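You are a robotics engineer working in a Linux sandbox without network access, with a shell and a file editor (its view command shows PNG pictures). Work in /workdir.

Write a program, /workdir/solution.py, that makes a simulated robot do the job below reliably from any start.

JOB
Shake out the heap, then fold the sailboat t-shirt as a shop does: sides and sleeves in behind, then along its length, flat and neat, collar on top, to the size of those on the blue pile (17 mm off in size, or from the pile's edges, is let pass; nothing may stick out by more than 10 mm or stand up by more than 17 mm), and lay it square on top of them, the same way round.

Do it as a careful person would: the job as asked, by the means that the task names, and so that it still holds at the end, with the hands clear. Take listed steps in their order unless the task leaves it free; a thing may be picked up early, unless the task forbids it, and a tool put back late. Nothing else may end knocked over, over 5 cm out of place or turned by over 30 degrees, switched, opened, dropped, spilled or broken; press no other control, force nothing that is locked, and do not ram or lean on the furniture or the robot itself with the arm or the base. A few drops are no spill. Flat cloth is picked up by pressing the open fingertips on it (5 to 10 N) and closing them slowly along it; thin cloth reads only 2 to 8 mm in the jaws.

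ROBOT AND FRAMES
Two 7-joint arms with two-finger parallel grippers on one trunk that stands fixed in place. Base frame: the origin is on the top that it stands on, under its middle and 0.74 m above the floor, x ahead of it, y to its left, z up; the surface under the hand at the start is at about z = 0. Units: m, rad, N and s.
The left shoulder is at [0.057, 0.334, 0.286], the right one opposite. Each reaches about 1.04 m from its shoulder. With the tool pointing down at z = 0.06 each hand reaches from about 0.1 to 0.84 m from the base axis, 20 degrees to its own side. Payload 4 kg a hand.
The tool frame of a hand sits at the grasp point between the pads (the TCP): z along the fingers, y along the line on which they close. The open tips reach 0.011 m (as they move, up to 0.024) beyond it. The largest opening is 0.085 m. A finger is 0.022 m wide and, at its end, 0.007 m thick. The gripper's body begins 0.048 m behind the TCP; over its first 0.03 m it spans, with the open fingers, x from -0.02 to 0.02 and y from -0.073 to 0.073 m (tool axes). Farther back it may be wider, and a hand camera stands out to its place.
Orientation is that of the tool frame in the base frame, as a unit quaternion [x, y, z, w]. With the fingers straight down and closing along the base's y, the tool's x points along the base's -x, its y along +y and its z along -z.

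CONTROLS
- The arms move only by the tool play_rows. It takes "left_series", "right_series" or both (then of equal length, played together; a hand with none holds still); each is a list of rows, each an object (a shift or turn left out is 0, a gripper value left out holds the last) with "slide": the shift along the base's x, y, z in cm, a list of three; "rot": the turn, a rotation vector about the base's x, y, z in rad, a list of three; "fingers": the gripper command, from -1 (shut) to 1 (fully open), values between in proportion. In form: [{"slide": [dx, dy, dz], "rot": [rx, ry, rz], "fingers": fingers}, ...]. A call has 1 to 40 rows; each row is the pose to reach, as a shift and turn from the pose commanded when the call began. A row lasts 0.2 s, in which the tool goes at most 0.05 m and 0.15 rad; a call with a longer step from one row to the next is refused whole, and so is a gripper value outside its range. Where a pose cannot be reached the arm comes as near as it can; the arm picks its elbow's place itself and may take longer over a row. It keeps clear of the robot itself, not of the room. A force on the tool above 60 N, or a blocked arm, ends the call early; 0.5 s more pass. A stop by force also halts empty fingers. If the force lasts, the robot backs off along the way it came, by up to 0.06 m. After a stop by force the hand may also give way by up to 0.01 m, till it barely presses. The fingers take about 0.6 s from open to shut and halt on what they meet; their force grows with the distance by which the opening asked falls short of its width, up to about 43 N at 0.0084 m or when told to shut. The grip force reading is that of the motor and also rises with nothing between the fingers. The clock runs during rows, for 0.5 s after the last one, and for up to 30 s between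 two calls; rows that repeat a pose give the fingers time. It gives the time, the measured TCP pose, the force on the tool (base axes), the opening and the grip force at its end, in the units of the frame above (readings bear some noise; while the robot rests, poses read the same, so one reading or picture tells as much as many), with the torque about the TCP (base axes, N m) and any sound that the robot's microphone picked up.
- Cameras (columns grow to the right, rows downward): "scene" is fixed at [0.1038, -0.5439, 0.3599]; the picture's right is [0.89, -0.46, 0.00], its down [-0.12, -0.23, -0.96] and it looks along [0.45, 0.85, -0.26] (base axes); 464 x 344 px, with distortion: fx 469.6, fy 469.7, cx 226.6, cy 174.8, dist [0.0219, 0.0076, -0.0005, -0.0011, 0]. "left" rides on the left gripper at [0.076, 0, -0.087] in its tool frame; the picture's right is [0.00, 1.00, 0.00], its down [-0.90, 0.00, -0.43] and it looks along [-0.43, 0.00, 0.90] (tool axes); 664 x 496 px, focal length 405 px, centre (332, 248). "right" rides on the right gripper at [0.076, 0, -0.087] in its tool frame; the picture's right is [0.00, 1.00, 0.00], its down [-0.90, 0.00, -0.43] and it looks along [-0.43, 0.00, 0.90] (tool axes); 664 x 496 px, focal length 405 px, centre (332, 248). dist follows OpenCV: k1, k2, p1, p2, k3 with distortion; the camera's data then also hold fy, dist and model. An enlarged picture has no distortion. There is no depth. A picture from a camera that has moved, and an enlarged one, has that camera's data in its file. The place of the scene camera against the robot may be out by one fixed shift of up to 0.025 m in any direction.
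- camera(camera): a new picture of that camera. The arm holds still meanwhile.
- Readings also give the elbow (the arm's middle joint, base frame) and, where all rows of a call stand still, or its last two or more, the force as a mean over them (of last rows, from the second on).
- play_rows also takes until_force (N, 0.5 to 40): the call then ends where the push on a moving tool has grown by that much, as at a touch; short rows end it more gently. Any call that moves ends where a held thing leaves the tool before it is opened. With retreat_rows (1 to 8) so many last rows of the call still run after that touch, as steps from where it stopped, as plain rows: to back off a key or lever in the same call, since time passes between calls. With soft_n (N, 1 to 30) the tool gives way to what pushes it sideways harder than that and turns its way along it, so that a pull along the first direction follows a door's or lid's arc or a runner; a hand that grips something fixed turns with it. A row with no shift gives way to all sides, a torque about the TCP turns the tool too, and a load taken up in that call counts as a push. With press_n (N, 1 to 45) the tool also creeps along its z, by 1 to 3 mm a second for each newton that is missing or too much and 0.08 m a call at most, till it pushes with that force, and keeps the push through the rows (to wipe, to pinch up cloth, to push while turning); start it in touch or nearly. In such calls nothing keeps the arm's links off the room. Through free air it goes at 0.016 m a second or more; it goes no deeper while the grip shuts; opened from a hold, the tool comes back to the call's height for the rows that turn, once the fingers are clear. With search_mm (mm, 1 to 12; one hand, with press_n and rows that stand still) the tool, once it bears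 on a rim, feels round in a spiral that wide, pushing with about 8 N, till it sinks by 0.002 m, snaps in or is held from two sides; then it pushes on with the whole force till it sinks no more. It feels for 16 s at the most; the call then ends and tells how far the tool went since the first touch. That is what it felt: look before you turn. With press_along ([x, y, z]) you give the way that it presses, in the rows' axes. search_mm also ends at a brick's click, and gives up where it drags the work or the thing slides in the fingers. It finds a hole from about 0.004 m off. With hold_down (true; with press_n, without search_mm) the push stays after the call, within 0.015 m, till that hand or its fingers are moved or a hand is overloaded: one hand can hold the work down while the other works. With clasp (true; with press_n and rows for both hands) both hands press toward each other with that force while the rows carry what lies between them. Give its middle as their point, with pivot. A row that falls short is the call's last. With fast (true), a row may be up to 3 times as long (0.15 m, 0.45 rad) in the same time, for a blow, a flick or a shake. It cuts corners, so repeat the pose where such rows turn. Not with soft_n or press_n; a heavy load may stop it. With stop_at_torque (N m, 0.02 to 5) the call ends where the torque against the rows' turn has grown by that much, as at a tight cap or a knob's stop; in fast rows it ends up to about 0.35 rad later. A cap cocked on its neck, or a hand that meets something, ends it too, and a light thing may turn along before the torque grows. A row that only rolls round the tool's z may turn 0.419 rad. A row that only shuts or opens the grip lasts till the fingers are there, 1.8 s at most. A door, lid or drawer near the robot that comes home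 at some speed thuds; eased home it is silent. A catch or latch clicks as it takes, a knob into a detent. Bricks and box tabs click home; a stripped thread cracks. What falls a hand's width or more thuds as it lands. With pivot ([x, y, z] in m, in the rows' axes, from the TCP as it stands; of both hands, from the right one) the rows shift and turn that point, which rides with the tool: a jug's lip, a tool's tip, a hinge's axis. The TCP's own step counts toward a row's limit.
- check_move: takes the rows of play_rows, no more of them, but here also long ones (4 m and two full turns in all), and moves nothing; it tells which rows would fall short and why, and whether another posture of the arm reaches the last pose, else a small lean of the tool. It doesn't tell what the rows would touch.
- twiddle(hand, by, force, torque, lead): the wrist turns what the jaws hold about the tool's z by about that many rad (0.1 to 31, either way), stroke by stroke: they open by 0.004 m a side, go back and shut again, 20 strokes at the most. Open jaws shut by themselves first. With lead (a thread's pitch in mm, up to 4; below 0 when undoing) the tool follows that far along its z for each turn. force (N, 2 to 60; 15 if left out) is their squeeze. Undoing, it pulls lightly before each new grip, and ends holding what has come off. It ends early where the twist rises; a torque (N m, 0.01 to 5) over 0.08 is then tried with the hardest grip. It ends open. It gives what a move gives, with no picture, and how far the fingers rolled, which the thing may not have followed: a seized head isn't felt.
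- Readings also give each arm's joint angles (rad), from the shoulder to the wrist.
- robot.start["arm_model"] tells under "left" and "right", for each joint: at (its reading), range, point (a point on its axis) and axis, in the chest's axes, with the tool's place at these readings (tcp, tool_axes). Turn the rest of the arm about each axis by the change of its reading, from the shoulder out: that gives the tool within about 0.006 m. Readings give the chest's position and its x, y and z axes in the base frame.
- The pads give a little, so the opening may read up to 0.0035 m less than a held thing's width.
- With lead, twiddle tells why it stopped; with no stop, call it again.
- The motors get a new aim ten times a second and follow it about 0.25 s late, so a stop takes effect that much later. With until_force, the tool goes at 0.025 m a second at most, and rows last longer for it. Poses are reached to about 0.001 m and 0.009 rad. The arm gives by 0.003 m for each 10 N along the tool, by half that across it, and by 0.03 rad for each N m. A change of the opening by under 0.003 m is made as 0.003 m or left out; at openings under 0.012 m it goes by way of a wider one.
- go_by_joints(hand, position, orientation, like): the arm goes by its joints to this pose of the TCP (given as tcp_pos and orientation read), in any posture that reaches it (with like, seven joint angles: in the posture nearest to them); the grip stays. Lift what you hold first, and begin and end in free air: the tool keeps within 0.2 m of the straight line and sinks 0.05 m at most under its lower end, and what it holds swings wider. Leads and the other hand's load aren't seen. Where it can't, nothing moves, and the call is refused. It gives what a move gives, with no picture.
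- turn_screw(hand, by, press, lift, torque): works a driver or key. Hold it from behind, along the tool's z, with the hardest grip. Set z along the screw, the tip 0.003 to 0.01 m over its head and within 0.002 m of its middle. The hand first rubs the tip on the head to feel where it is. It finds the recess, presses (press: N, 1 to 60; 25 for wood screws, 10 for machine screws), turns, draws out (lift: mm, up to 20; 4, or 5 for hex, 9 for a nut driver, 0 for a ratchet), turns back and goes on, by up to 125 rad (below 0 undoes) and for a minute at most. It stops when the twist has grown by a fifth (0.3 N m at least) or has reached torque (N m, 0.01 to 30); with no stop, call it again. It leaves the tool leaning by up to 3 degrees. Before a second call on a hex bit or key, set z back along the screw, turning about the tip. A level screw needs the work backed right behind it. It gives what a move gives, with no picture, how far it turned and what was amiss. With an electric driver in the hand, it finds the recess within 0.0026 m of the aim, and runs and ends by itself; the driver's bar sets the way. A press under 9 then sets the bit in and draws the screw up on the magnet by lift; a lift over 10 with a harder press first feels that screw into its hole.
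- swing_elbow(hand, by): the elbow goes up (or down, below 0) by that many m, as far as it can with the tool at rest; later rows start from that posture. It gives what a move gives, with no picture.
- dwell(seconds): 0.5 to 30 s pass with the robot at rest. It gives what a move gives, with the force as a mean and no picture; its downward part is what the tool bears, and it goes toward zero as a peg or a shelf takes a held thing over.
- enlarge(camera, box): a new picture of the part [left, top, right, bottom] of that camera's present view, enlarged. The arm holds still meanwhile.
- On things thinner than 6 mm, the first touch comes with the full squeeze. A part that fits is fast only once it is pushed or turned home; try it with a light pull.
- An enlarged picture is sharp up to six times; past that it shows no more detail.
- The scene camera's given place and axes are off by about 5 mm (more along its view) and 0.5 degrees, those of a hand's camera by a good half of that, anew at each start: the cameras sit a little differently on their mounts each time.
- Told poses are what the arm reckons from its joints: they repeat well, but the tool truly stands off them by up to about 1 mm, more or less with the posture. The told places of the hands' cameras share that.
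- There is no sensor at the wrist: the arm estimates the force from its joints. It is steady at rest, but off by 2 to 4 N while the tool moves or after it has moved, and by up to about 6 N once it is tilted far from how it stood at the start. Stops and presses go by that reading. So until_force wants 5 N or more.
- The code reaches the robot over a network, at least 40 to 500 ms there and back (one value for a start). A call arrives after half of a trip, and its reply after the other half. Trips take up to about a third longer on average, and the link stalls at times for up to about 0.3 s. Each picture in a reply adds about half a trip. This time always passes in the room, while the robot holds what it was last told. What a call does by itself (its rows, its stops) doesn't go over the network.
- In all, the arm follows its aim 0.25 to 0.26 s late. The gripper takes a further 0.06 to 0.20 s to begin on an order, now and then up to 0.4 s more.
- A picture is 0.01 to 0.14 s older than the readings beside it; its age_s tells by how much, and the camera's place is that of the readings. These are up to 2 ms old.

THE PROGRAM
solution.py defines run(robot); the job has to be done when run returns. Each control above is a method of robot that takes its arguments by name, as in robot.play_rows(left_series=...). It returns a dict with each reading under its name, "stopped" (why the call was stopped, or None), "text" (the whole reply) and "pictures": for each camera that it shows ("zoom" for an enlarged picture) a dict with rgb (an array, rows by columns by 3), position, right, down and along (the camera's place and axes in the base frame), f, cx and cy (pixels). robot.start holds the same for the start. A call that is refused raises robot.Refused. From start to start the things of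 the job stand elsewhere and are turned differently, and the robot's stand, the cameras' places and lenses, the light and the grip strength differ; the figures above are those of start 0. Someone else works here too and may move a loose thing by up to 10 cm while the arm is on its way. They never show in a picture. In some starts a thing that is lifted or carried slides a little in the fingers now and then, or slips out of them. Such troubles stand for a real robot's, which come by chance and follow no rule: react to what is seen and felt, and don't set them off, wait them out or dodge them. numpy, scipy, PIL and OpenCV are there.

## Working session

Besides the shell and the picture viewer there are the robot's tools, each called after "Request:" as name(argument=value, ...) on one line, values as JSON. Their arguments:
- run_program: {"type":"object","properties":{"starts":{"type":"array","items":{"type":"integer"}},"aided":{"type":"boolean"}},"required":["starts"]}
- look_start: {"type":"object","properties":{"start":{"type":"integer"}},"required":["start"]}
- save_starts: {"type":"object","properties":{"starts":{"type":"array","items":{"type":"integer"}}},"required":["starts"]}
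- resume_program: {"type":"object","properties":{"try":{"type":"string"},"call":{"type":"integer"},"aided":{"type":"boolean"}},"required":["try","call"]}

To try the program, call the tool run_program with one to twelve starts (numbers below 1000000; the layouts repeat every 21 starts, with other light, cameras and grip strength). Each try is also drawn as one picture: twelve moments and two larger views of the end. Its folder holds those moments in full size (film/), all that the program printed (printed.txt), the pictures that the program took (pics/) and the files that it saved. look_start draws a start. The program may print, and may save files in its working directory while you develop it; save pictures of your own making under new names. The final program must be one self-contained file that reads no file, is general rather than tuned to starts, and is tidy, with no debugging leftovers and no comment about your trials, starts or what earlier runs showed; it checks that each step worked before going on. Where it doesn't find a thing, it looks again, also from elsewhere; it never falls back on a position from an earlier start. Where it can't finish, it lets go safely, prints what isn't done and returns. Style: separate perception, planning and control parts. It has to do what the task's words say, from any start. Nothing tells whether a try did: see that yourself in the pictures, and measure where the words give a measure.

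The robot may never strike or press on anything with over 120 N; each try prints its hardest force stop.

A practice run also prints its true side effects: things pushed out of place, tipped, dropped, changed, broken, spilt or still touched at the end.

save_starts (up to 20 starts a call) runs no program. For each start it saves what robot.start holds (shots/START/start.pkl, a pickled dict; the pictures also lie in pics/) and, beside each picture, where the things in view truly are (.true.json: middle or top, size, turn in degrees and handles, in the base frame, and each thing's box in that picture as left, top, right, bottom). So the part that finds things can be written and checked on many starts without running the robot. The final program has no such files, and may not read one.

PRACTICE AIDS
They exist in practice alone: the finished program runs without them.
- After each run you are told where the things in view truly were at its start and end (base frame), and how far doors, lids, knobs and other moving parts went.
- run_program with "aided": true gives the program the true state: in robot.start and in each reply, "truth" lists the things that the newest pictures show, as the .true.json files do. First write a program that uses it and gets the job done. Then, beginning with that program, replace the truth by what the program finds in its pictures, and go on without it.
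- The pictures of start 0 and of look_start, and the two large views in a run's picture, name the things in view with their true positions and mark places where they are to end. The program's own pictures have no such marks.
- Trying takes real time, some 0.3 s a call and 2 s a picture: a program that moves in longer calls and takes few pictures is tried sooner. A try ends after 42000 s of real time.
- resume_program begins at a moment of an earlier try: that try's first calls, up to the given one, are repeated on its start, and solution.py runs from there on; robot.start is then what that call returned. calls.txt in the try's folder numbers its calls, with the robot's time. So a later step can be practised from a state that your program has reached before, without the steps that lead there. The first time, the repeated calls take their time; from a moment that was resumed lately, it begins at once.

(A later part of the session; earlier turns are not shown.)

```bash
cd /workdir; cat src/e_control.py src/a_base.py
```

```text
# ----------------------------------------------------------------------------
# Control
# ----------------------------------------------------------------------------

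PRESS, DRAW, PAT = 8.5, 7.0, 10.0
NEARLY_SHUT, FULL_JAWS = 0.018, 0.016
ELBOW_DRIFT, ELBOW_ROOM = 0.015, 0.08


def tip_drop(opening):
    """How much higher the fingertips stand at this opening than when shut."""
    return 0.057 * (1 - np.sqrt(1 - ((opening / 2 - 0.005) / 0.057) ** 2))


def touching(grip, shift, opening):
    """The pose in which the open fingertips touch the cloth for a grip."""
    return raised(grip + opening * shift, 0.009 * np.linalg.norm(grip[4:]) - tip_drop(opening))


def first(flags):
    """The number of flags before the first that is set."""
    return int(np.argmax(np.r_[flags, True]))


class Arms:
    """Moves the two hands and takes their pictures."""

    def __init__(self, robot, space):
        self.robot, self.space = robot, space
        self.wood = {}
        self.pose = {}
        self.read(robot.start)

    def read(self, reply):
        self.reply = reply
        for hand in HANDS:
            tcp = np.array(reply[f"{hand}_tcp_pos"], float)
            axes = Rotation.from_quat(reply[f"{hand}_orientation"]).as_matrix()
            self.pose[hand] = pose_of(tcp, axes, 0.0)
            roll = reply[f"{hand}_joint angles"][6] * (-1 if hand == "left" else 1)
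            self.pose[hand][3] += 2 * np.pi * np.round((roll - Postures(hand, self.pose[hand]).roll[0]) / (2 * np.pi))

    def jaws(self, hand):
        return self.reply[f"{hand}_gripper_width"]

    def series(self, rows, openings=()):
        """Rows of poses as the robot takes them; openings has a width (or None) for each row."""
        series = {}
        for hand, path in rows.items():
            (tcp,), (axes,) = tool_frames(self.pose[hand])
            tcps, frames = tool_frames(path)
            turns = Rotation.from_matrix(frames @ axes.T).as_rotvec()
            for before, turn in zip(turns, turns[1:]):
                if np.linalg.norm(turn - before) > np.pi:
                    turn -= 2 * np.pi * unit(turn)
            series[f"{hand}_series"] = [{"slide": (100 * (p - tcp)).tolist(), "rot": r.tolist()}
                                        for p, r in zip(tcps, turns)]
            for row, width in zip(series[f"{hand}_series"], openings):
                if width is not None:
                    row["fingers"] = float(np.clip(2 * width / FULL_OPENING - 1, -1, 1))
        return series

    def play(self, rows, openings=(), **options):
        self.read(self.robot.play_rows(**self.series(rows, openings), **options))

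    def out_of_reach(self, rows):
        """For each row, whether the robot as it stands would fall short of it."""
        lists = re.findall(r"fall short: row ([\d, ]+)", self.robot.check_move(**self.series(rows))["text"])
        numbers = [int(number) for number in re.findall(r"\d+", " ".join(lists))]
        return np.isin(np.arange(len(next(iter(rows.values())))) + 1, numbers)

    def shortfalls(self, move):
        """The same for a whole move."""
        for step in (0.06, 0.1, 0.2):
            rows, places = in_steps({hand: np.vstack([self.pose[hand], path]) for hand, path in move.items()}, step, 4 * step)
            if len(places) <= 40:
                break
        return self.out_of_reach({hand: path[:40] for hand, path in rows.items()})

    def near_a_wall(self, rows):
        """For each row, whether an elbow, which the robot lets drift sideways, could by then have come near a wall."""
        near = []
        for hand, path in rows.items():
            arm = Postures(hand, np.vstack([self.pose[hand], path]))
            sideways = left_of(along(arm.azimuth)).T
            offset = (self.reply[f"{hand}_elbow"] - arm.elbow[0])[:2] @ sideways[0]
            drift = np.minimum(ELBOW_DRIFT * np.arange(len(sideways)), 0.2)[:, None]
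            near += [self.space.from_walls(arm.elbow[:, :2] + (offset + sign * drift) * sideways) < ELBOW_ROOM for sign in (1, -1)]
        return np.any(near, axis=0)[1:]

    def raise_elbows(self, tolerance):
        """Swings each elbow up that has sunk away from where the planning takes it to be."""
        for hand in HANDS:
            offset = Postures(hand, self.pose[hand]).elbow[0] - self.reply[f"{hand}_elbow"]
            if np.linalg.norm(offset) > tolerance:
                try:
                    self.read(self.robot.swing_elbow(hand=hand, by=float(max(offset[2], 0.0) + 0.02)))
                except self.robot.Refused:
                    pass

    def follow(self, move, step=0.04, openings=None, regardless=False):
        """Goes along a move from the present poses; openings has a width (or None) for each of its poses.

        Rows that stay out of reach with the elbows raised end the move, unless it is to go on regardless.
        """
        rows, places = in_steps({hand: np.vstack([self.pose[hand], path]) for hand, path in move.items()}, step, 0.14)
        widths = [None if openings is None else openings[int(np.ceil(place - 1e-9)) - 1] for place in places]
        done, halted_at = 0, None

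        def part(count):
            return {hand: path[done:done + count] for hand, path in rows.items()}

        while done < len(places):
            if self.near_a_wall(part(4)).any():
                self.raise_elbows(0.03)
            wound = np.max([np.abs(path[:, 3] - path[0, 3]) for path in part(40).values()], axis=0) > 2.5
            count = min(max(first(wound | self.near_a_wall(part(40))), 2), len(places) - done)
            free = count if halted_at == done and regardless else first(self.out_of_reach(part(count)))
            if free < count:
                if free <= 1 and halted_at == done:
                    raise Blocked("the arms cannot go on")
                count = max(free - 1, 0)
                halted_at = done + count
            if count:
                self.play(part(count), widths[done:done + count])
                self.check_arrival(part(count), 0.05 if regardless else 0.02)
            done += count
            if halted_at == done:
                self.raise_elbows(0.02)

    def check_arrival(self, rows, tolerance):
        stopped = self.reply["stopped"]
        if stopped:
            raise (Slipped if "left the tool" in stopped else Blocked)(f"a move ended early ({stopped})")
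        if max(np.linalg.norm(self.pose[hand][:3] - path[-1, :3]) for hand, path in rows.items()) > tolerance:
            raise Blocked("a move fell short")

    def travel(self, goal, opening, lowest):
        """Brings both empty hands to poses, crossing no lower than lowest."""
        for attempt, margin in enumerate((0.02, 0.03, 0.01, 0.015)):
            self.unwind()
            with contextlib.suppress(Blocked):
                self.cross(goal, opening, lowest, margin, attempt)
                if not self.wound_up():
                    return self.raise_elbows(0.05)
        raise Blocked("no free way for the arms was found")

    def cross(self, goal, opening, lowest, margin=0.015, seed=0):
        """One try at travel."""
        ends = np.array([[poses[hand] for hand in HANDS] for poses in (self.pose, goal)])
        clear = ends.copy()
        clear[..., 2] = np.maximum(clear[..., 2], lowest)
        route = self.space.way(*clear, margin, seed)
        if route is None:
            raise Blocked("no free way for the arms was found")
        route = np.array([ends[0], *route, ends[1]])
        moving = np.abs(np.diff(route, axis=0)).max((1, 2)) > 0.003
        moving[-1] |= not moving.any()
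        self.follow({hand: route[1:][moving, k] for k, hand in enumerate(HANDS)}, 0.045, [opening] * moving.sum())

    def make_ready(self, move, opening, lowest):
        """Brings the hands to the start of a move, and one that has no part in it out of the way."""
        goal = {hand: path[0] for hand, path in move.items()}
        for idle in set(HANDS) - set(move):
            here = [self.pose[idle]] if self.pose[idle][2] > 0.15 else []
            goal[idle] = self.space.aside(OTHER[idle], move[OTHER[idle]], *here)[0]
        self.travel(goal, opening, lowest)

    def wound_up(self):
        """The hands whose upper arm leans back or is turned far round, which brings the shoulder to its limits."""
        joints = {hand: self.reply[f"{hand}_joint angles"] for hand in HANDS}
        return [hand for hand in HANDS if joints[hand][1] < -0.15 or abs(joints[hand][2]) > 1.7]

    def unwind(self):
        """Takes such arms by their joints to the usual posture."""
        for hand in self.wound_up():
            with contextlib.suppress(Blocked):
                self.cross({hand: np.r_[self.pose[hand][:2], max(self.pose[hand][2], 0.22), self.pose[hand][3:]],
                            OTHER[hand]: self.space.parks(OTHER[hand])[0]}, FULL_OPENING, 0.14)
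            arm = Postures(hand, pose([0.42, 0.55 * SHOULDER[hand][1]], 0.3, 0.0))
            self.read(self.robot.go_by_joints(hand=hand, position=arm.tcp[0].tolist(), like=arm.joints(),
                                              orientation=Rotation.from_matrix(arm.axes[0]).as_quat().tolist()))

    def settle(self):
        self.read(self.robot.dwell(seconds=0.5))

    def picture(self, hand, points=None):
        """A View from a hand's camera; with points, enlarged to the part that holds them."""
        if points is None:
            return View(self.robot.camera(camera=hand)["pictures"][hand])
        camera = self.robot.start["pictures"][hand]
        (tcp,), (axes,) = tool_frames(self.pose[hand])
        rays = (points - tcp - axes @ CAMERA_PLACE) @ axes @ CAMERA_AXES.T
        pixels = camera["f"] * rays[:, :2] / rays[:, 2:] + [camera["cx"], camera["cy"]]
        size = np.array(camera["rgb"].shape[1::-1])
        half = size / 2 * min(1.0, np.max((np.ptp(pixels, axis=0) + 16) / size))
        middle = np.clip((pixels.min(0) + pixels.max(0)) / 2, half, size - half)
        box = [int(round(v)) for v in (*(middle - half), *(middle + half))]
        return View(self.robot.enlarge(camera=hand, box=box)["pictures"]["zoom"])

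    def look(self, points, height=0.5, pair=False, lowest=0.08):
        """Views of the points from above: one, or two from places apart."""
        goal, hands = self.space.viewpoints(points, self.pose, height, pair)
        self.travel(goal, FULL_OPENING, lowest)
        self.settle()
        return [self.picture(hand, points).balance(self.wood[hand]) for hand in hands]

    def look_twice(self, points, height, lowest):
        """Two views of the points by one camera, a step apart, to tell heights from."""
        goal, (hand,) = self.space.viewpoints(points, self.pose, height, False)
        self.travel(goal, FULL_OPENING, lowest)
        self.settle()
        earlier = self.picture(hand, points)
        self.travel({**goal, hand: self.space.step_aside(goal, hand)}, FULL_OPENING, lowest)
        self.settle()
        return [view.balance(self.wood[hand]) for view in (earlier, self.picture(hand, points))]

    def touch(self, grips, opening):
        """Sets the open fingertips on the cloth.

        A grip is the pose in which to shut, and the hand's shift from it for each metre that the jaws are open.
        """
        poses = {hand: touching(*grip, opening) for hand, grip in grips.items()}
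        self.follow({hand: np.array([raised(p, 0.015), p]) for hand, p in poses.items()}, 0.045, regardless=True)

    def draw(self, move, pace):
        """Presses the fingertips on the cloth and draws it over the table, as far as the move goes."""
        ends = {hand: np.r_[path[-1, :2], self.pose[hand][2], path[-1, 3:]] for hand, path in move.items()}
        rows, _ = in_steps({hand: np.array([self.pose[hand]] * 5 + [end] * 2) for hand, end in ends.items()}, pace, 0.1)
        self.play(rows, press_n=DRAW, press_along=[0, 0, -1])
        self.follow({hand: raised(self.pose[hand][None], 0.04) for hand in move}, regardless=True)

    def pinch(self, grips, opening, thickness):
        """Presses the fingertips on the cloth and closes them slowly along it; tells whether all hold enough."""
        widths = np.r_[[opening] * 4, np.linspace(opening, NEARLY_SHUT, int((opening - NEARLY_SHUT) / 0.009) + 2)]
        self.play({hand: self.pose[hand] + np.outer(widths - opening, shift) for hand, (_, shift) in grips.items()},
                  widths, press_n=PRESS, press_along=[0, 0, -1])
        # Shut under the press, the fingers would stall on the table before they grip hard.
        self.play({hand: np.tile(raised(self.pose[hand] - NEARLY_SHUT * shift * [1, 1, 0.5, 0, 0, 0], 0.002), (2, 1))
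                   for hand, (_, shift) in grips.items()}, [0.0])
        return all(thickness < self.jaws(hand) < FULL_JAWS for hand in grips)

    def carry(self, move, pace, shake=None):
        """Takes the pinched cloth along a move, shaking it at that knot; tells whether it got to the end.

        Cloth that slips from one hand is taken back by the other or, once past the middle, on to the end.
        """
        def go(knots):
            self.follow({hand: path[knots] for hand, path in move.items()}, pace, regardless=True)

        count = len(next(iter(move.values())))
        try:
            if shake:
                go(slice(1, shake + 1))
                self.shake(left_of(unit(self.pose["left"][:2] - self.pose["right"][:2])))
            go(slice((shake or 0) + 1, None))
            return True
        except Slipped:
            here = int(np.argmin(sum(np.linalg.norm(path[:, :3] - self.pose[hand][:3], axis=1) for hand, path in move.items())))
            onward = here >= count // 2
            with contextlib.suppress(Slipped):
                go(slice(min(here + 1, count - 1), None) if onward else slice(max(here - 1, 0), None, -1))
            return onward

    def shake(self, direction):
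        swing = np.outer([1, 1, -1, -1, 1, 1, -1, -1, 0, 0], np.r_[0.04 * direction, 0, 0, 0, 0])
        rows = {hand: self.pose[hand] + swing for hand in HANDS}
        self.play(rows, fast=True)
        self.check_arrival(rows, 0.05)

    def pat(self, move):
        """Presses with the fingertips at the end of a move, and goes back to its start."""
        self.follow({hand: path[1:] for hand, path in move.items()})
        self.play({hand: np.tile(self.pose[hand], (3, 1)) for hand in move}, press_n=PAT, press_along=[0, 0, -1])
        self.follow({hand: path[:1] for hand, path in move.items()})

    def release(self, hands, opening=0.03):
        """Opens the fingers, the lower one staying where it is, and draws the hands back along their fingers."""
        rows = {}
        for hand in hands:
            here = self.pose[hand]
            axes = tool_frames(here)[1][0]
            upper = axes[:, 1] * np.clip(axes[2, 1] / 0.3, -1, 1) * (opening - self.jaws(hand)) / 2
            shifts = [upper / 2, upper, upper - 0.012 * axes[:, 2], upper - 0.03 * axes[:, 2] + 0.004 * UP,
                      upper - 0.03 * axes[:, 2] + 0.025 * UP]
            rows[hand] = here + np.pad(shifts, ((0, 0), (0, 3)))
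        self.play(rows, [opening])

    def let_go(self):
        """Sets down whatever the hands hold, and lifts them clear."""
        def to_heights(hands, lowest, highest):
            rises = {hand: np.clip(self.pose[hand][2], lowest, highest) - self.pose[hand][2] for hand in hands}
            if any(rises.values()):
                with contextlib.suppress(Failure, self.robot.Refused):
                    self.follow({hand: raised(self.pose[hand][None], rise) for hand, rise in rises.items()})

        holding = [hand for hand in HANDS if self.jaws(hand) < FULL_JAWS]
        to_heights(holding, -np.inf, 0.09)
        if holding:
            self.play({hand: np.tile(self.pose[hand], (2, 1)) for hand in holding}, [0.04])
        to_heights(HANDS, 0.18, np.inf)
import contextlib
import copy
import itertools
import re

import cv2
import numpy as np
from scipy import ndimage, spatial, stats
from scipy.spatial.transform import Rotation

HANDS = ("left", "right")
OTHER = {"left": "right", "right": "left"}
UP = np.array([0.0, 0.0, 1.0])


class Failure(Exception):
    """A step did not work; the text says what."""


class Blocked(Failure):
    """The arms cannot make a move."""


class Slipped(Failure):
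    """The cloth has left a hand."""


class Misfolded(Failure):
    """The shirt has to be opened again, from the way it now lies."""

    def __init__(self, text, lie):
        super().__init__(text)
        self.lie = lie


def unit(v):
    v = np.asarray(v, float)
    return v / max(np.linalg.norm(v), 1e-9)


def along(angle):
    return np.array([np.cos(angle), np.sin(angle)])


def bearing(v):
    return float(np.arctan2(v[1], v[0]))


def left_of(v):
    return np.array([-v[1], v[0]])


def rotated(v, angle):
    return np.cos(angle) * v + np.sin(angle) * left_of(v)


def wrap(angle):
    return (angle + np.pi) % (2 * np.pi) - np.pi


# ----------------------------------------------------------------------------
# The robot's geometry
#
# A hand's pose is [x, y, z, heading, lean x, lean y]: the place of the shut
# fingertips, the direction in which the hand camera stands out, and the tilt
# (rad) that moves the wrist that way from straight above the tips.
# ----------------------------------------------------------------------------

SHOULDER = {"left": np.array([0.06, 0.33, 0.286]), "right": np.array([0.06, -0.33, 0.286])}
UPPER_ARM, FOREARM, WRIST_TO_TCP, TCP_TO_TIP = 0.4208, 0.3143, 0.3095, 0.024
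FULL_OPENING = 0.085
HANDY_PLACE = np.array([0.45, 0.0])  # where both hands work most freely
CAMERA_PLACE = np.array([0.076, 0.0, -0.087])
CAMERA_AXES = np.array([[0.0, 1.0, 0.0], [-0.903, 0.0, -0.43], [-0.43, 0.0, 0.903]])
# Balls that cover a hand: x, y, z in the tool frame, and radius.
HAND_BALLS = np.array([
    [0, 0, 0.005, 0.022], [0, 0.04, -0.008, 0.016], [0, -0.04, -0.008, 0.016],
    [0, 0.035, -0.05, 0.028], [0, -0.035, -0.05, 0.028],
    [0, 0, -0.10, 0.045], [0.078, 0, -0.095, 0.035], [-0.036, 0, -0.105, 0.027], [0, 0, -0.16, 0.05],
    [0.056, 0.025, -0.156, 0.026], [0.056, -0.025, -0.156, 0.026],
    [0, 0, -0.235, 0.048], [0, 0, -WRIST_TO_TCP, 0.06]])


def pose(xy, z, heading, lean=(0.0, 0.0)):
    return np.array([xy[0], xy[1], z, heading, lean[0], lean[1]], float)


def tool_frames(poses):
    """TCP positions and orientation matrices of an array of poses."""
    poses = np.atleast_2d(poses)
    c, s, zero = np.cos(poses[:, 3]), np.sin(poses[:, 3]), np.zeros(len(poses))
    upright = np.stack([c, s, zero, s, -c, zero, zero, zero, zero - 1], 1).reshape(-1, 3, 3)
    axes = Rotation.from_rotvec(np.stack([-poses[:, 5], poses[:, 4], zero], 1)).as_matrix() @ upright
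    return poses[:, :3] - TCP_TO_TIP * axes[:, :, 2], axes


def pose_of(tcp, axes, near_heading):
    """The pose of a tool frame, with the heading unwound to lie near the one given."""
    back = -axes[:, 2]
    lean = unit(back[:2]) * np.arccos(np.clip(back[2], -1, 1))
    x_axis = Rotation.from_rotvec([lean[1], -lean[0], 0]).apply(axes[:, 0])
    heading = near_heading + wrap(bearing(x_axis) - near_heading)
    return np.r_[tcp + TCP_TO_TIP * axes[:, 2], heading, lean]


class Postures:
    """An arm's elbow-up postures at an array of poses."""

    def __init__(self, hand, poses):
        poses = np.atleast_2d(poses)
        self.hand, shoulder = hand, SHOULDER[hand]
        self.tcp, self.axes = tool_frames(poses)
        self.wrist = self.tcp - WRIST_TO_TCP * self.axes[:, :, 2]
        reach = self.wrist - shoulder
        span = np.linalg.norm(reach, axis=1)
        self.azimuth = np.arctan2(reach[:, 1], reach[:, 0])
        out = np.stack([np.cos(self.azimuth), np.sin(self.azimuth), 0 * span], 1)
        spread = np.arccos(np.clip((UPPER_ARM ** 2 + span ** 2 - FOREARM ** 2) / (2 * UPPER_ARM * span), -1, 1))
        self.pitch = np.arccos(reach[:, 2] / span) - spread
        self.bend = np.arccos(np.clip((span ** 2 - UPPER_ARM ** 2 - FOREARM ** 2) / (2 * UPPER_ARM * FOREARM), -1, 1))
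        self.elbow = shoulder + UPPER_ARM * (np.sin(self.pitch)[:, None] * out + np.cos(self.pitch)[:, None] * UP)
        slope = (self.pitch + self.bend)[:, None]
        across = np.cross(UP, out)
        forearm = np.stack([np.cos(slope) * out - np.sin(slope) * UP, across,
                            np.sin(slope) * out + np.cos(slope) * UP], 1)
        local = forearm @ self.axes
        self.twist = np.arctan2(local[:, 1, 2], local[:, 0, 2])
        self.flex = np.arccos(np.clip(local[:, 2, 2], -1, 1))
        plain_roll = poses[:, 3] - self.azimuth
        self.roll = plain_roll + wrap(np.arctan2(local[:, 2, 1], local[:, 2, 0]) - plain_roll)
        # Room left to the nearest limit, in metres; a radian counts as 0.2 m.
        self.slack = np.min([span - 0.25, 0.724 - span, 0.2 * (2.0 - self.flex), 0.2 * (self.flex - 0.2),
                             0.2 * (2.85 - np.abs(self.roll)), 0.2 * (2.4 - np.abs(self.azimuth)),
                             0.2 * (2.0 - np.abs(self.twist)), 0.1 * (self.pitch - 0.1)], axis=0)

    def joints(self):
        """Joint angles of the first posture."""
        side = -1 if self.hand == "left" else 1
        return [float(a[0]) for a in (side * self.azimuth, self.pitch, 0 * self.pitch, self.bend,
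                                      -side * self.twist, self.flex, side * self.roll)]

    def balls(self):
        """Centres (pose, ball, xyz) and radii of balls that cover the hand, then the arm."""
        hand = self.tcp[:, None] + np.einsum("nij,kj->nki", self.axes, HAND_BALLS[:, :3])
        shoulder = SHOULDER[self.hand]
        arm = [self.wrist + t * (self.elbow - self.wrist) for t in (0.25, 0.5, 0.75, 1.0)]
        arm += [shoulder + t * (self.elbow - shoulder) for t in (0.75, 0.5, 0.25)]
        return np.concatenate([hand, np.stack(arm, 1)], 1), np.r_[HAND_BALLS[:, 3], [0.055] * len(arm)]
```

```bash
cd /workdir; cat src/b_perception.py
```

```text
# ----------------------------------------------------------------------------
# Perception
#
# Pictures are redrawn as maps seen from straight above, and colours are read
# as log ratios against the table's wood, which takes out light and colour cast.
# ----------------------------------------------------------------------------

CELL = 0.002
MAP_ORIGIN = np.array([-0.06, -0.76])
MAP_SIZE = (540, 760)
BLUE_GREY, BLUE_CLOTH, BLUE_DEEP = 0.27, 0.68, 0.97
RELIEF_BIAS, ROUNDED_EDGE, SHADED_RIM = 0.003, 0.011, 0.006
SHIRT_WIDTH, SHIRT_LENGTH = 0.32, 0.44


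def to_cell(xy):
    return (np.asarray(xy)[..., :2] - MAP_ORIGIN) / CELL


def to_world(cell):
    return np.asarray(cell) * CELL + MAP_ORIGIN


def disc(radius):
    n = 2 * int(round(radius / CELL)) + 1
    return cv2.getStructuringElement(cv2.MORPH_ELLIPSE, (n, n))


def opened(mask, radius):
    return cv2.morphologyEx(mask.astype(np.uint8), cv2.MORPH_OPEN, disc(radius)) > 0


def closed(mask, radius):
    return cv2.morphologyEx(mask.astype(np.uint8), cv2.MORPH_CLOSE, disc(radius)) > 0


def grown(mask, radius):
    return cv2.dilate(mask.astype(np.uint8), disc(radius)) > 0


def largest_part(mask):
    count, labels, sizes, _ = cv2.connectedComponentsWithStats(mask.astype(np.uint8), connectivity=4)
    if count < 2:
        return np.zeros(mask.shape, bool)
    return labels == 1 + np.argmax(sizes[1:, cv2.CC_STAT_AREA])


def polygon_mask(points):
    mask = np.zeros(MAP_SIZE[::-1], np.uint8)
    cv2.fillPoly(mask, [np.round(to_cell(points) * 16).astype(np.int32)], 1, shift=4)
    return mask > 0


def area_of(mask):
    return mask.sum() * CELL ** 2


def points_of(mask):
    return to_world(np.argwhere(mask)[:, ::-1])


def outline_of(mask):
    """The outer border of a mask, counterclockwise."""
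    contours, _ = cv2.findContours(mask.astype(np.uint8), cv2.RETR_EXTERNAL, cv2.CHAIN_APPROX_NONE)
    contour = max(contours, key=cv2.contourArea)
    return to_world(contour[::1 if cv2.contourArea(contour, True) > 0 else -1, 0])


def read_map(values, xy):
    """A map's values at points, interpolated."""
    cell = to_cell(xy)
    return ndimage.map_coordinates(values.astype(np.float32, copy=False), [cell[..., 1], cell[..., 0]], order=1)


def clear_of_fingers(x, y):
    """Whether a hand camera's ray (right and down, per unit depth) passes the open fingers."""
    return (y < 0.16) | ((np.abs(x) < 0.28) & (y < 0.55))


class View:
    """A hand camera's picture: blueness, greenness and brightness against the table."""

    def __init__(self, picture):
        self.f, self.centre = picture["f"], np.array([picture["cx"], picture["cy"]])
        self.place = np.array(picture["position"], float)
        self.axes = np.array([picture["right"], picture["down"], picture["along"]], float)
        self.lens = np.array([[self.f, 0, self.centre[0]], [0, picture.get("fy", self.f), self.centre[1]], [0, 0, 1]])
        rgb = np.asarray(picture["rgb"], np.float32)
        if picture.get("dist") is not None:
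            rgb = cv2.undistort(rgb, self.lens, np.array(picture["dist"], float))
        red, green, blue = cv2.split(np.log(cv2.GaussianBlur(rgb, (0, 0), 0.8) + 1))
        rows, columns = np.indices(red.shape)
        free = clear_of_fingers((columns - self.centre[0]) / self.f, (rows - self.centre[1]) / self.f)
        self.layers = np.dstack([blue - red, green - 0.6 * red - 0.4 * blue, green, free]).astype(np.float32)
        weave = (red + green + blue - cv2.GaussianBlur(red + green + blue, (0, 0), 5)) / 3
        self.weave = free * weave / np.sqrt(cv2.GaussianBlur(weave ** 2, (0, 0), 5) + 2e-5)

    def wood_colour(self):
        """The colour of the table between the arms, or None if too little of it shows."""
        blue, green, bright, seen = self.from_above()
        near = seen & polygon_mask(np.array([[0.07, -0.25], [0.33, -0.25], [0.33, 0.25], [0.07, 0.25]]))
        if area_of(near) < 0.02:
            return None
        near &= blue < np.percentile(blue[near], 10) + 0.15
        return np.array([np.median(layer[near]) for layer in (blue, green, bright)], np.float32)

    def balance(self, wood):
        self.layers[:, :, :3] -= wood
        return self

    def redrawn(self, layers, origin, cell, size, height):
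        plane = np.column_stack([[cell, 0, 0], [0, cell, 0], np.r_[origin, height] - self.place])
        return cv2.warpPerspective(layers, self.lens @ self.axes @ plane, size, flags=cv2.INTER_LINEAR | cv2.WARP_INVERSE_MAP)

    def from_above(self, height=0.0):
        """Maps of blueness, greenness, brightness and what is in view, for a level plane."""
        step = self.f * CELL / (self.place[2] - height)
        layers = cv2.GaussianBlur(self.layers, (0, 0), 0.35 * step) if step > 1.8 else self.layers
        blue, green, bright, seen = cv2.split(self.redrawn(layers, MAP_ORIGIN, CELL, MAP_SIZE, height))
        return blue, green, bright, seen > 0.99

    def cast(self, xy, height, onto=0.0):
        """Where points at a height appear in the map of another plane."""
        return self.place[:2] + (xy - self.place[:2]) * (self.place[2] - onto) / (self.place[2] - height)


class Table:
    """The table top: its edges, and which of them have a wall behind."""

    def __init__(self, views):
        votes = {kind: np.zeros(MAP_SIZE[::-1], np.int16) for kind in ("wood", "cloth", "grey", "other")}
        for view in views:
            blue, green, _, seen = view.from_above()
            wood = (blue < BLUE_GREY) & (cv2.GaussianBlur(green, (0, 0), 2) > -0.028)
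            grey = (blue >= BLUE_GREY) & (blue < BLUE_CLOTH)
            cloth = blue >= BLUE_CLOTH
            for kind, mask in (("wood", wood), ("cloth", cloth), ("grey", grey), ("other", ~(wood | grey | cloth))):
                votes[kind] += mask & seen
        wood = opened(votes["wood"] > votes["other"], 0.012)
        top = largest_part(wood | grown(opened(votes["cloth"] > 0, 0.012), 0.01)) & wood
        if area_of(top) < 0.1:
            raise Failure("the table was not found")
        hull = cv2.convexHull(to_cell(outline_of(closed(top, 0.03) | top)).astype(np.float32))
        hull = cv2.convexHull(np.vstack([hull[:, 0], to_cell(points_of(top)[::50])]).astype(np.float32))
        self.corners = to_world(cv2.approxPolyDP(hull, 0.006 / CELL, True)[:, 0].astype(float))
        self.mask = polygon_mask(self.corners)
        edges, walls = [], []
        for a, b in zip(self.corners, np.roll(self.corners, -1, 0)):
            outward = -left_of(unit(b - a))
            edges.append(np.r_[outward, outward @ a])
            beyond = np.linspace(a, b, 40) + 0.04 * outward
            grey, other = (read_map(votes[kind], beyond).sum() for kind in ("grey", "other"))
            if np.linalg.norm(b - a) > 0.3 and outward[0] > -0.5 and grey > 2 * other + 15:
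                walls.append(edges[-1])
        self.edges, self.walls = np.array(edges), np.array(walls).reshape(-1, 3)

    def inside(self, xy):
        """Distance of points from the nearest edge, negative off the table."""
        return np.min(self.edges[:, 2] - xy[..., :2] @ self.edges[:, :2].T, axis=-1)


class Box:
    """A rectangle in the plane with a collar end: x runs across it and y towards the collar."""

    def __init__(self, centre, angle, width, length, height=0.0):
        self.centre, self.angle = np.asarray(centre, float), angle
        self.width, self.length, self.height = width, length, height
        self.up = along(angle)
        self.right = -left_of(self.up)

    def at(self, x, y):
        return self.centre + np.multiply.outer(x, self.right) + np.multiply.outer(y, self.up)

    def local(self, xy):
        d = np.asarray(xy)[..., :2] - self.centre
        return np.stack([d @ self.right, d @ self.up], -1)

    def shifted(self, shift):
        return Box(self.centre + shift, self.angle, self.width, self.length, self.height)

    def corners(self, margin=0.0):
        x, y = self.width / 2 + margin, self.length / 2 + margin
        return self.at(np.array([x, -x, -x, x]), np.array([y, y, -y, -y]))

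    def distance(self, xy):
        """Distance of points from the rectangle, negative within it."""
        d = np.abs(self.local(xy)) - [self.width / 2, self.length / 2]
        return np.linalg.norm(np.maximum(d, 0), axis=-1) + np.minimum(d.max(-1), 0)


def fit_box(mask, near_angle):
    """The rectangle round a folded shirt, with its axis midway between the two long sides."""
    border, angle = outline_of(mask), near_angle
    for _ in range(3):
        box = Box(border.mean(0), angle, 0, 0)
        x, y = box.local(border).T
        middle = np.abs(y - (y.max() + y.min()) / 2) < 0.33 * np.ptp(y)
        slopes = [np.polyfit(y[middle & side], x[middle & side], 1)[0] for side in (x < 0, x > 0)]
        angle -= np.arctan(np.mean(slopes))
    box = Box(box.centre, angle, 0, 0)
    local = box.local(border)
    low, high = local.min(0) - CELL / 2, local.max(0) + CELL / 2
    return Box(box.at(*(low + high) / 2), angle, *(high - low))


def relief(views, places):
    """The surface's height at places, from where the weave matches in two views; NaN where it does not."""
    origin, cell, heights = places.min(0) - 0.01, 0.001, np.arange(0.0, 0.11, 0.001)
    columns, rows = np.round((places - origin) / cell).astype(int).T
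    size = (int(columns.max()) + 10, int(rows.max()) + 10)
    matches = []
    for height in heights:
        a, b = (view.redrawn(view.weave, origin, cell, size, height) for view in views)
        ab, aa, bb = (cv2.GaussianBlur(product, (0, 0), 4)[rows, columns] for product in (a * b, a * a, b * b))
        matches.append(ab / np.sqrt(aa * bb + 1e-3))
    best, found = np.max(matches, axis=0), heights[np.argmax(matches, axis=0)]
    rival = np.where(np.abs(heights[:, None] - found) > 0.008, matches, 0.0).max(0)
    return np.where((best > 0.6) & (best > rival + 0.12), found, np.nan)


def pile_top(view, height):
    """The pale shirt on top of the pile, and whether all of it is in view."""
    blue, _, bright, seen = view.from_above(height)
    pale = seen & (blue > BLUE_CLOTH) & (blue < BLUE_DEEP)
    core = largest_part(opened(pale, 0.012))
    if area_of(core) < 0.008:
        return core, False
    edge = seen & (blue > 0.45) & (blue < BLUE_DEEP) & (bright > np.median(bright[core]) - 0.4)
    top = ndimage.binary_fill_holes(largest_part(opened(edge & grown(core, 0.012), 0.004)))
    return top, bool(seen[grown(top, 0.006)].all())


def fit_pile(views):
    """The pile as a Box, from two views of it from above; None if they do not show it whole."""
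    top, whole = pile_top(views[0], 0.03)
    if not whole or area_of(top) < 0.02:
        return None
    heights = relief(views, points_of(~grown(~top, 0.025))[::7])
    if np.isfinite(heights).mean() < 0.2:
        return None
    height = float(np.nanmedian(heights)) + RELIEF_BIAS
    top, _ = pile_top(views[0], height - ROUNDED_EDGE)
    _, sides, degrees = cv2.minAreaRect(to_cell(outline_of(top)).astype(np.float32))
    box = fit_box(top, np.radians(degrees + (90 if sides[0] < sides[1] else 0)))
    y = box.local(points_of(top))[:, 1]
    collar_ahead = np.sum(y > box.length / 2 - 0.02) < np.sum(y < 0.02 - box.length / 2)
    return Box(box.centre, wrap(box.angle + (0 if collar_ahead else np.pi)),
               box.width + SHADED_RIM, box.length + SHADED_RIM, height)


class Cloth:
    """The shirt as one view shows it: its silhouette on a level plane, and its print."""

    def __init__(self, view, table, pile, height=0.004):
        self.height = height
        self.blue, green, self.bright, seen = view.from_above(height)
        behind_pile = np.zeros_like(seen)
        if height < pile.height:
            rim = pile.corners(0.019)
            shadow = np.vstack([view.cast(rim, z, height) for z in (0.0, pile.height)])
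            behind_pile = polygon_mask(cv2.convexHull(shadow.astype(np.float32))[:, 0])
        self.seen = seen.copy()
        seen &= grown(table.mask, 0.05)
        deep = seen & (self.blue > BLUE_DEEP)
        core = opened(deep & ~behind_pile, 0.008) | opened(deep, 0.024)
        level = np.median(self.bright[core]) if core.any() else 0.0
        over_pile = opened(deep & (self.bright > level - 0.45), 0.006)
        plain = seen & (self.blue > 0.6) & ~behind_pile | over_pile & behind_pile if height < pile.height else deep
        vivid = seen & ((green < -0.15) | ((self.blue < -0.4) & (green > 0.08)))
        body = opened(plain | vivid & grown(core, 0.04), 0.002) & (grown(core, 0.04) | behind_pile)
        body = largest_part(opened(closed(body, 0.006), 0.003))
        self.mask = ndimage.binary_fill_holes(body)
        self.print = opened(self.mask & vivid, 0.002)
        self.area = area_of(self.mask)
        self.found = self.area > 0.008
        self.face_up = area_of(self.print) > 0.0004
        self.whole = False
        if self.found:
            self.whole = bool(self.seen[grown(self.mask, 0.006)].all())
            self.outline = outline_of(self.mask)
            self.centre = points_of(self.mask).mean(0)

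    def edge(self, start, direction, farthest=0.4):
        """How far the cloth reaches from a point on it in a direction."""
        steps = np.arange(0, farthest, 0.001)
        off = np.flatnonzero(read_map(self.mask, start + steps[:, None] * direction) < 0.5)
        return steps[off[0]] if len(off) else farthest

    def inside_edge(self, start, direction, inset):
        """The point that lies inset from the cloth's edge, on the way from start in a direction."""
        return start + (self.edge(start, direction) - inset) * direction

    def reaches(self, frame, side, heights):
        """How far the cloth reaches from a frame's middle line to one side, at heights along it."""
        return np.array([self.edge(frame.at(0.0, y), side * frame.right) for y in heights])

    def lies_like(self, other):
        return (self.mask & other.mask).sum() > 0.85 * (self.mask | other.mask).sum()

    def changes(self, view, place):
        """Round a place: the share of the cloth that a close view no longer shows, and of the bare top now covered."""
        blue, _, _, seen = view.from_above(self.height)
        near = seen & polygon_mask(place + 0.04 * along(np.arange(12) * np.pi / 6).T)
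        cloth, bare = near & ~grown(~self.mask, 0.006), near & ~grown(self.mask, 0.006)
        return (blue[cloth] < 0.6).sum() / (cloth.sum() + 10), (blue[bare] > BLUE_DEEP).sum() / (bare.sum() + 10)


def footprint(cloths):
    """What lies on the table in all views, without the parts that only stand in the way of one."""
    mask = np.ones(MAP_SIZE[::-1], bool)
    for cloth in cloths:
        mask &= cloth.mask | ~cloth.seen
    return largest_part(opened(mask & np.any([cloth.mask for cloth in cloths], axis=0), 0.004))


def far_ends(mask):
    """The two points of a shape that lie farthest apart."""
    border = outline_of(mask)
    distances = np.linalg.norm(border[:, None] - border, axis=-1)
    return border[list(np.unravel_index(np.argmax(distances), distances.shape))]


def spot_near(mask, point, inset):
    """The middle of the cloth around a point of its border, moved to lie inset from that point."""
    cloth = points_of(mask)
    middle = cloth[np.linalg.norm(cloth - point, axis=1) < 0.05].mean(0)
    return point + inset * unit(middle - point)


def corner_of(cloth, direction, inset):
    """The point of the cloth that lies farthest in a direction, moved inwards by inset."""
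    reach = cloth.outline @ unit(direction)
    return cloth.outline[reach > reach.max() - 0.002].mean(0) - inset * unit(direction)


def rear_corners(cloth, way):
    """The corners of the cloth's rear edge, seen along a way; of a strip that runs that way, those of a long side."""
    across = left_of(way)
    if np.ptp(cloth.outline @ across) < 0.75 * SHIRT_WIDTH < 0.7 * np.ptp(cloth.outline @ way):
        way, across = across * np.sign(across @ (cloth.centre - HANDY_PLACE)), way
    return [corner_of(cloth, side * across - way, 0.0) for side in (1, -1)]


def find_hem(cloth):
    """A straight edge as wide as the shirt, with square corners: those corners and the way from it into the cloth."""
    found = []
    for angle in np.radians(np.arange(0, 360, 10)):
        up = along(angle)
        right, left = (corner_of(cloth, side * left_of(up) - up, 0.0) for side in (-1, 1))
        width = np.linalg.norm(right - left)
        frame = Box((right + left) / 2, bearing(left_of(right - left)), 0, 0)
        if abs(wrap(frame.angle - angle)) > 0.15 or not SHIRT_WIDTH - 0.06 < width < SHIRT_WIDTH + 0.03:
            continue
        hem = [cloth.edge(frame.at(x, 0.05), -frame.up) - 0.05 for x in np.linspace(-0.11, 0.11, 9)]
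        sides = np.array([cloth.reaches(frame, side, (0.04, 0.07, 0.1)) for side in (1, -1)]) - width / 2
        found.append((np.abs(hem).mean() + 0.5 * np.abs(sides).mean(), frame))
    misfit, frame = min(found, key=lambda item: item[0], default=(1.0, None))
    if misfit > 0.031:
        return None
    return [corner_of(cloth, side * frame.right - frame.up, 0.008) for side in (1, -1)], frame.up


def fit_body(cloth, near_angle, straight=0.19):
    """A shirt that lies flat, as a Box from hem to collar; its sides are straight up to that far from the hem."""
    angle = near_angle
    for _ in range(4):
        frame = Box(cloth.centre, angle, 0, 0)
        x, y = frame.local(cloth.outline).T
        hem = np.median(y[(np.abs(x) < 0.07) & (y < 0)])
        heights = hem + np.linspace(0.03, straight, 17)
        right, left = (cloth.reaches(frame, side, heights) for side in (1, -1))
        angle -= np.arctan(stats.theilslopes((right - left) / 2, heights)[0])
    middle = np.median(right - left) / 2
    top = y[np.abs(x - middle) < 0.08].max()
    return Box(frame.at(middle, (hem + top) / 2), frame.angle, np.median(right + left), top - hem + CELL)


def moved_body(body, before, after):
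    """Where the body is once the shirt has been drawn along, from the cloth as it was seen before and after."""
    old, new = (fit_body(cloth, body.angle) for cloth in (before, after))
    return Box(new.at(*old.local(body.centre)), body.angle + new.angle - old.angle, body.width, body.length)


def lies_flat(cloth, body):
    """Whether the silhouette is that of the whole body, with the collar in the middle."""
    tops = [cloth.edge(body.at(x, 0.0), body.up) - body.length / 2 for x in (-0.11, 0.11)]
    chest = [cloth.reaches(body, side, (0.0, 0.06, 0.12)).min() for side in (1, -1)]
    return (abs(body.width - SHIRT_WIDTH) < 0.02 and abs(body.length - SHIRT_LENGTH) < 0.022
            and min(tops) > -0.06 and abs(tops[0] - tops[1]) < 0.022 and min(chest) > 0.14)


def side_edge(cloth, body, side, half):
    """Of a folded side: its least reach, and the point that sticks out most beyond half or its own line, and how far."""
    heights = np.linspace(-0.19, 0.15, 18)
    reaches = cloth.reaches(body, side, heights)
    slope, offset = stats.theilslopes(reaches, heights, method="joint")[:2]
    x, y = body.local(cloth.outline).T
    excess = side * x - np.minimum(half, offset + slope * y)
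    return reaches.min(), cloth.outline[excess.argmax()], excess.max()


class Stack:
    """The shirt on the pile, from two views: how far its edges lie beyond the pile's, and how high its parts stand."""

    def __init__(self, views, table, pile):
        cloths = [Cloth(view, table, pile, pile.height + 0.017) for view in views]
        self.cloth = cloths[0]
        if not self.cloth.found:
            raise Failure("the shirt was not seen on the pile")
        outlines = [pile.local(cloth.outline).T for cloth in cloths if cloth is self.cloth or cloth.whole]
        extents = np.mean([[x.max(), -x.min(), y.max(), -y.min()] for x, y in outlines], axis=0)
        self.overhang = extents - np.repeat([pile.width, pile.length], 2) / 2
        self.places = points_of(~grown(~self.cloth.mask, 0.008))[::3]
        heights = relief(views, self.places)
        self.places, heights = self.places[np.isfinite(heights)], heights[np.isfinite(heights)]
        near = spatial.cKDTree(self.places).query(self.places, 12)[1]
        self.top = np.median(heights)
        self.rise = np.median(heights[near], axis=1) - self.top

    def bumps(self, least):
        """The highest place that rises by more than least, and the next one a hand's width from it."""
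        high = self.places[np.argsort(-self.rise)[:np.sum(self.rise > least)]]
        return [*high[:1], *high[np.linalg.norm(high - high[:1], axis=1) > 0.11][:1]]

    def lies_off(self, limit):
        """Whether an edge is off by more than a limit, and would be better with the shirt laid anew."""
        return np.abs(self.overhang).max() > limit and np.abs(np.diff(self.overhang.reshape(2, 2))).max() > 0.014

    def faults(self, limit):
        """What is amiss by more than a limit, in words."""
        size = self.overhang.reshape(2, 2).sum(1)
        checks = {"the print is not on top": not self.cloth.face_up,
                  "it is not the size of the pile": np.abs(size).max() > limit,
                  "it is not square on the pile": np.abs(self.overhang).max() > limit,
                  "a part of it stands up": self.rise.max() > limit}
        return [fault for fault, found in checks.items() if found]
```

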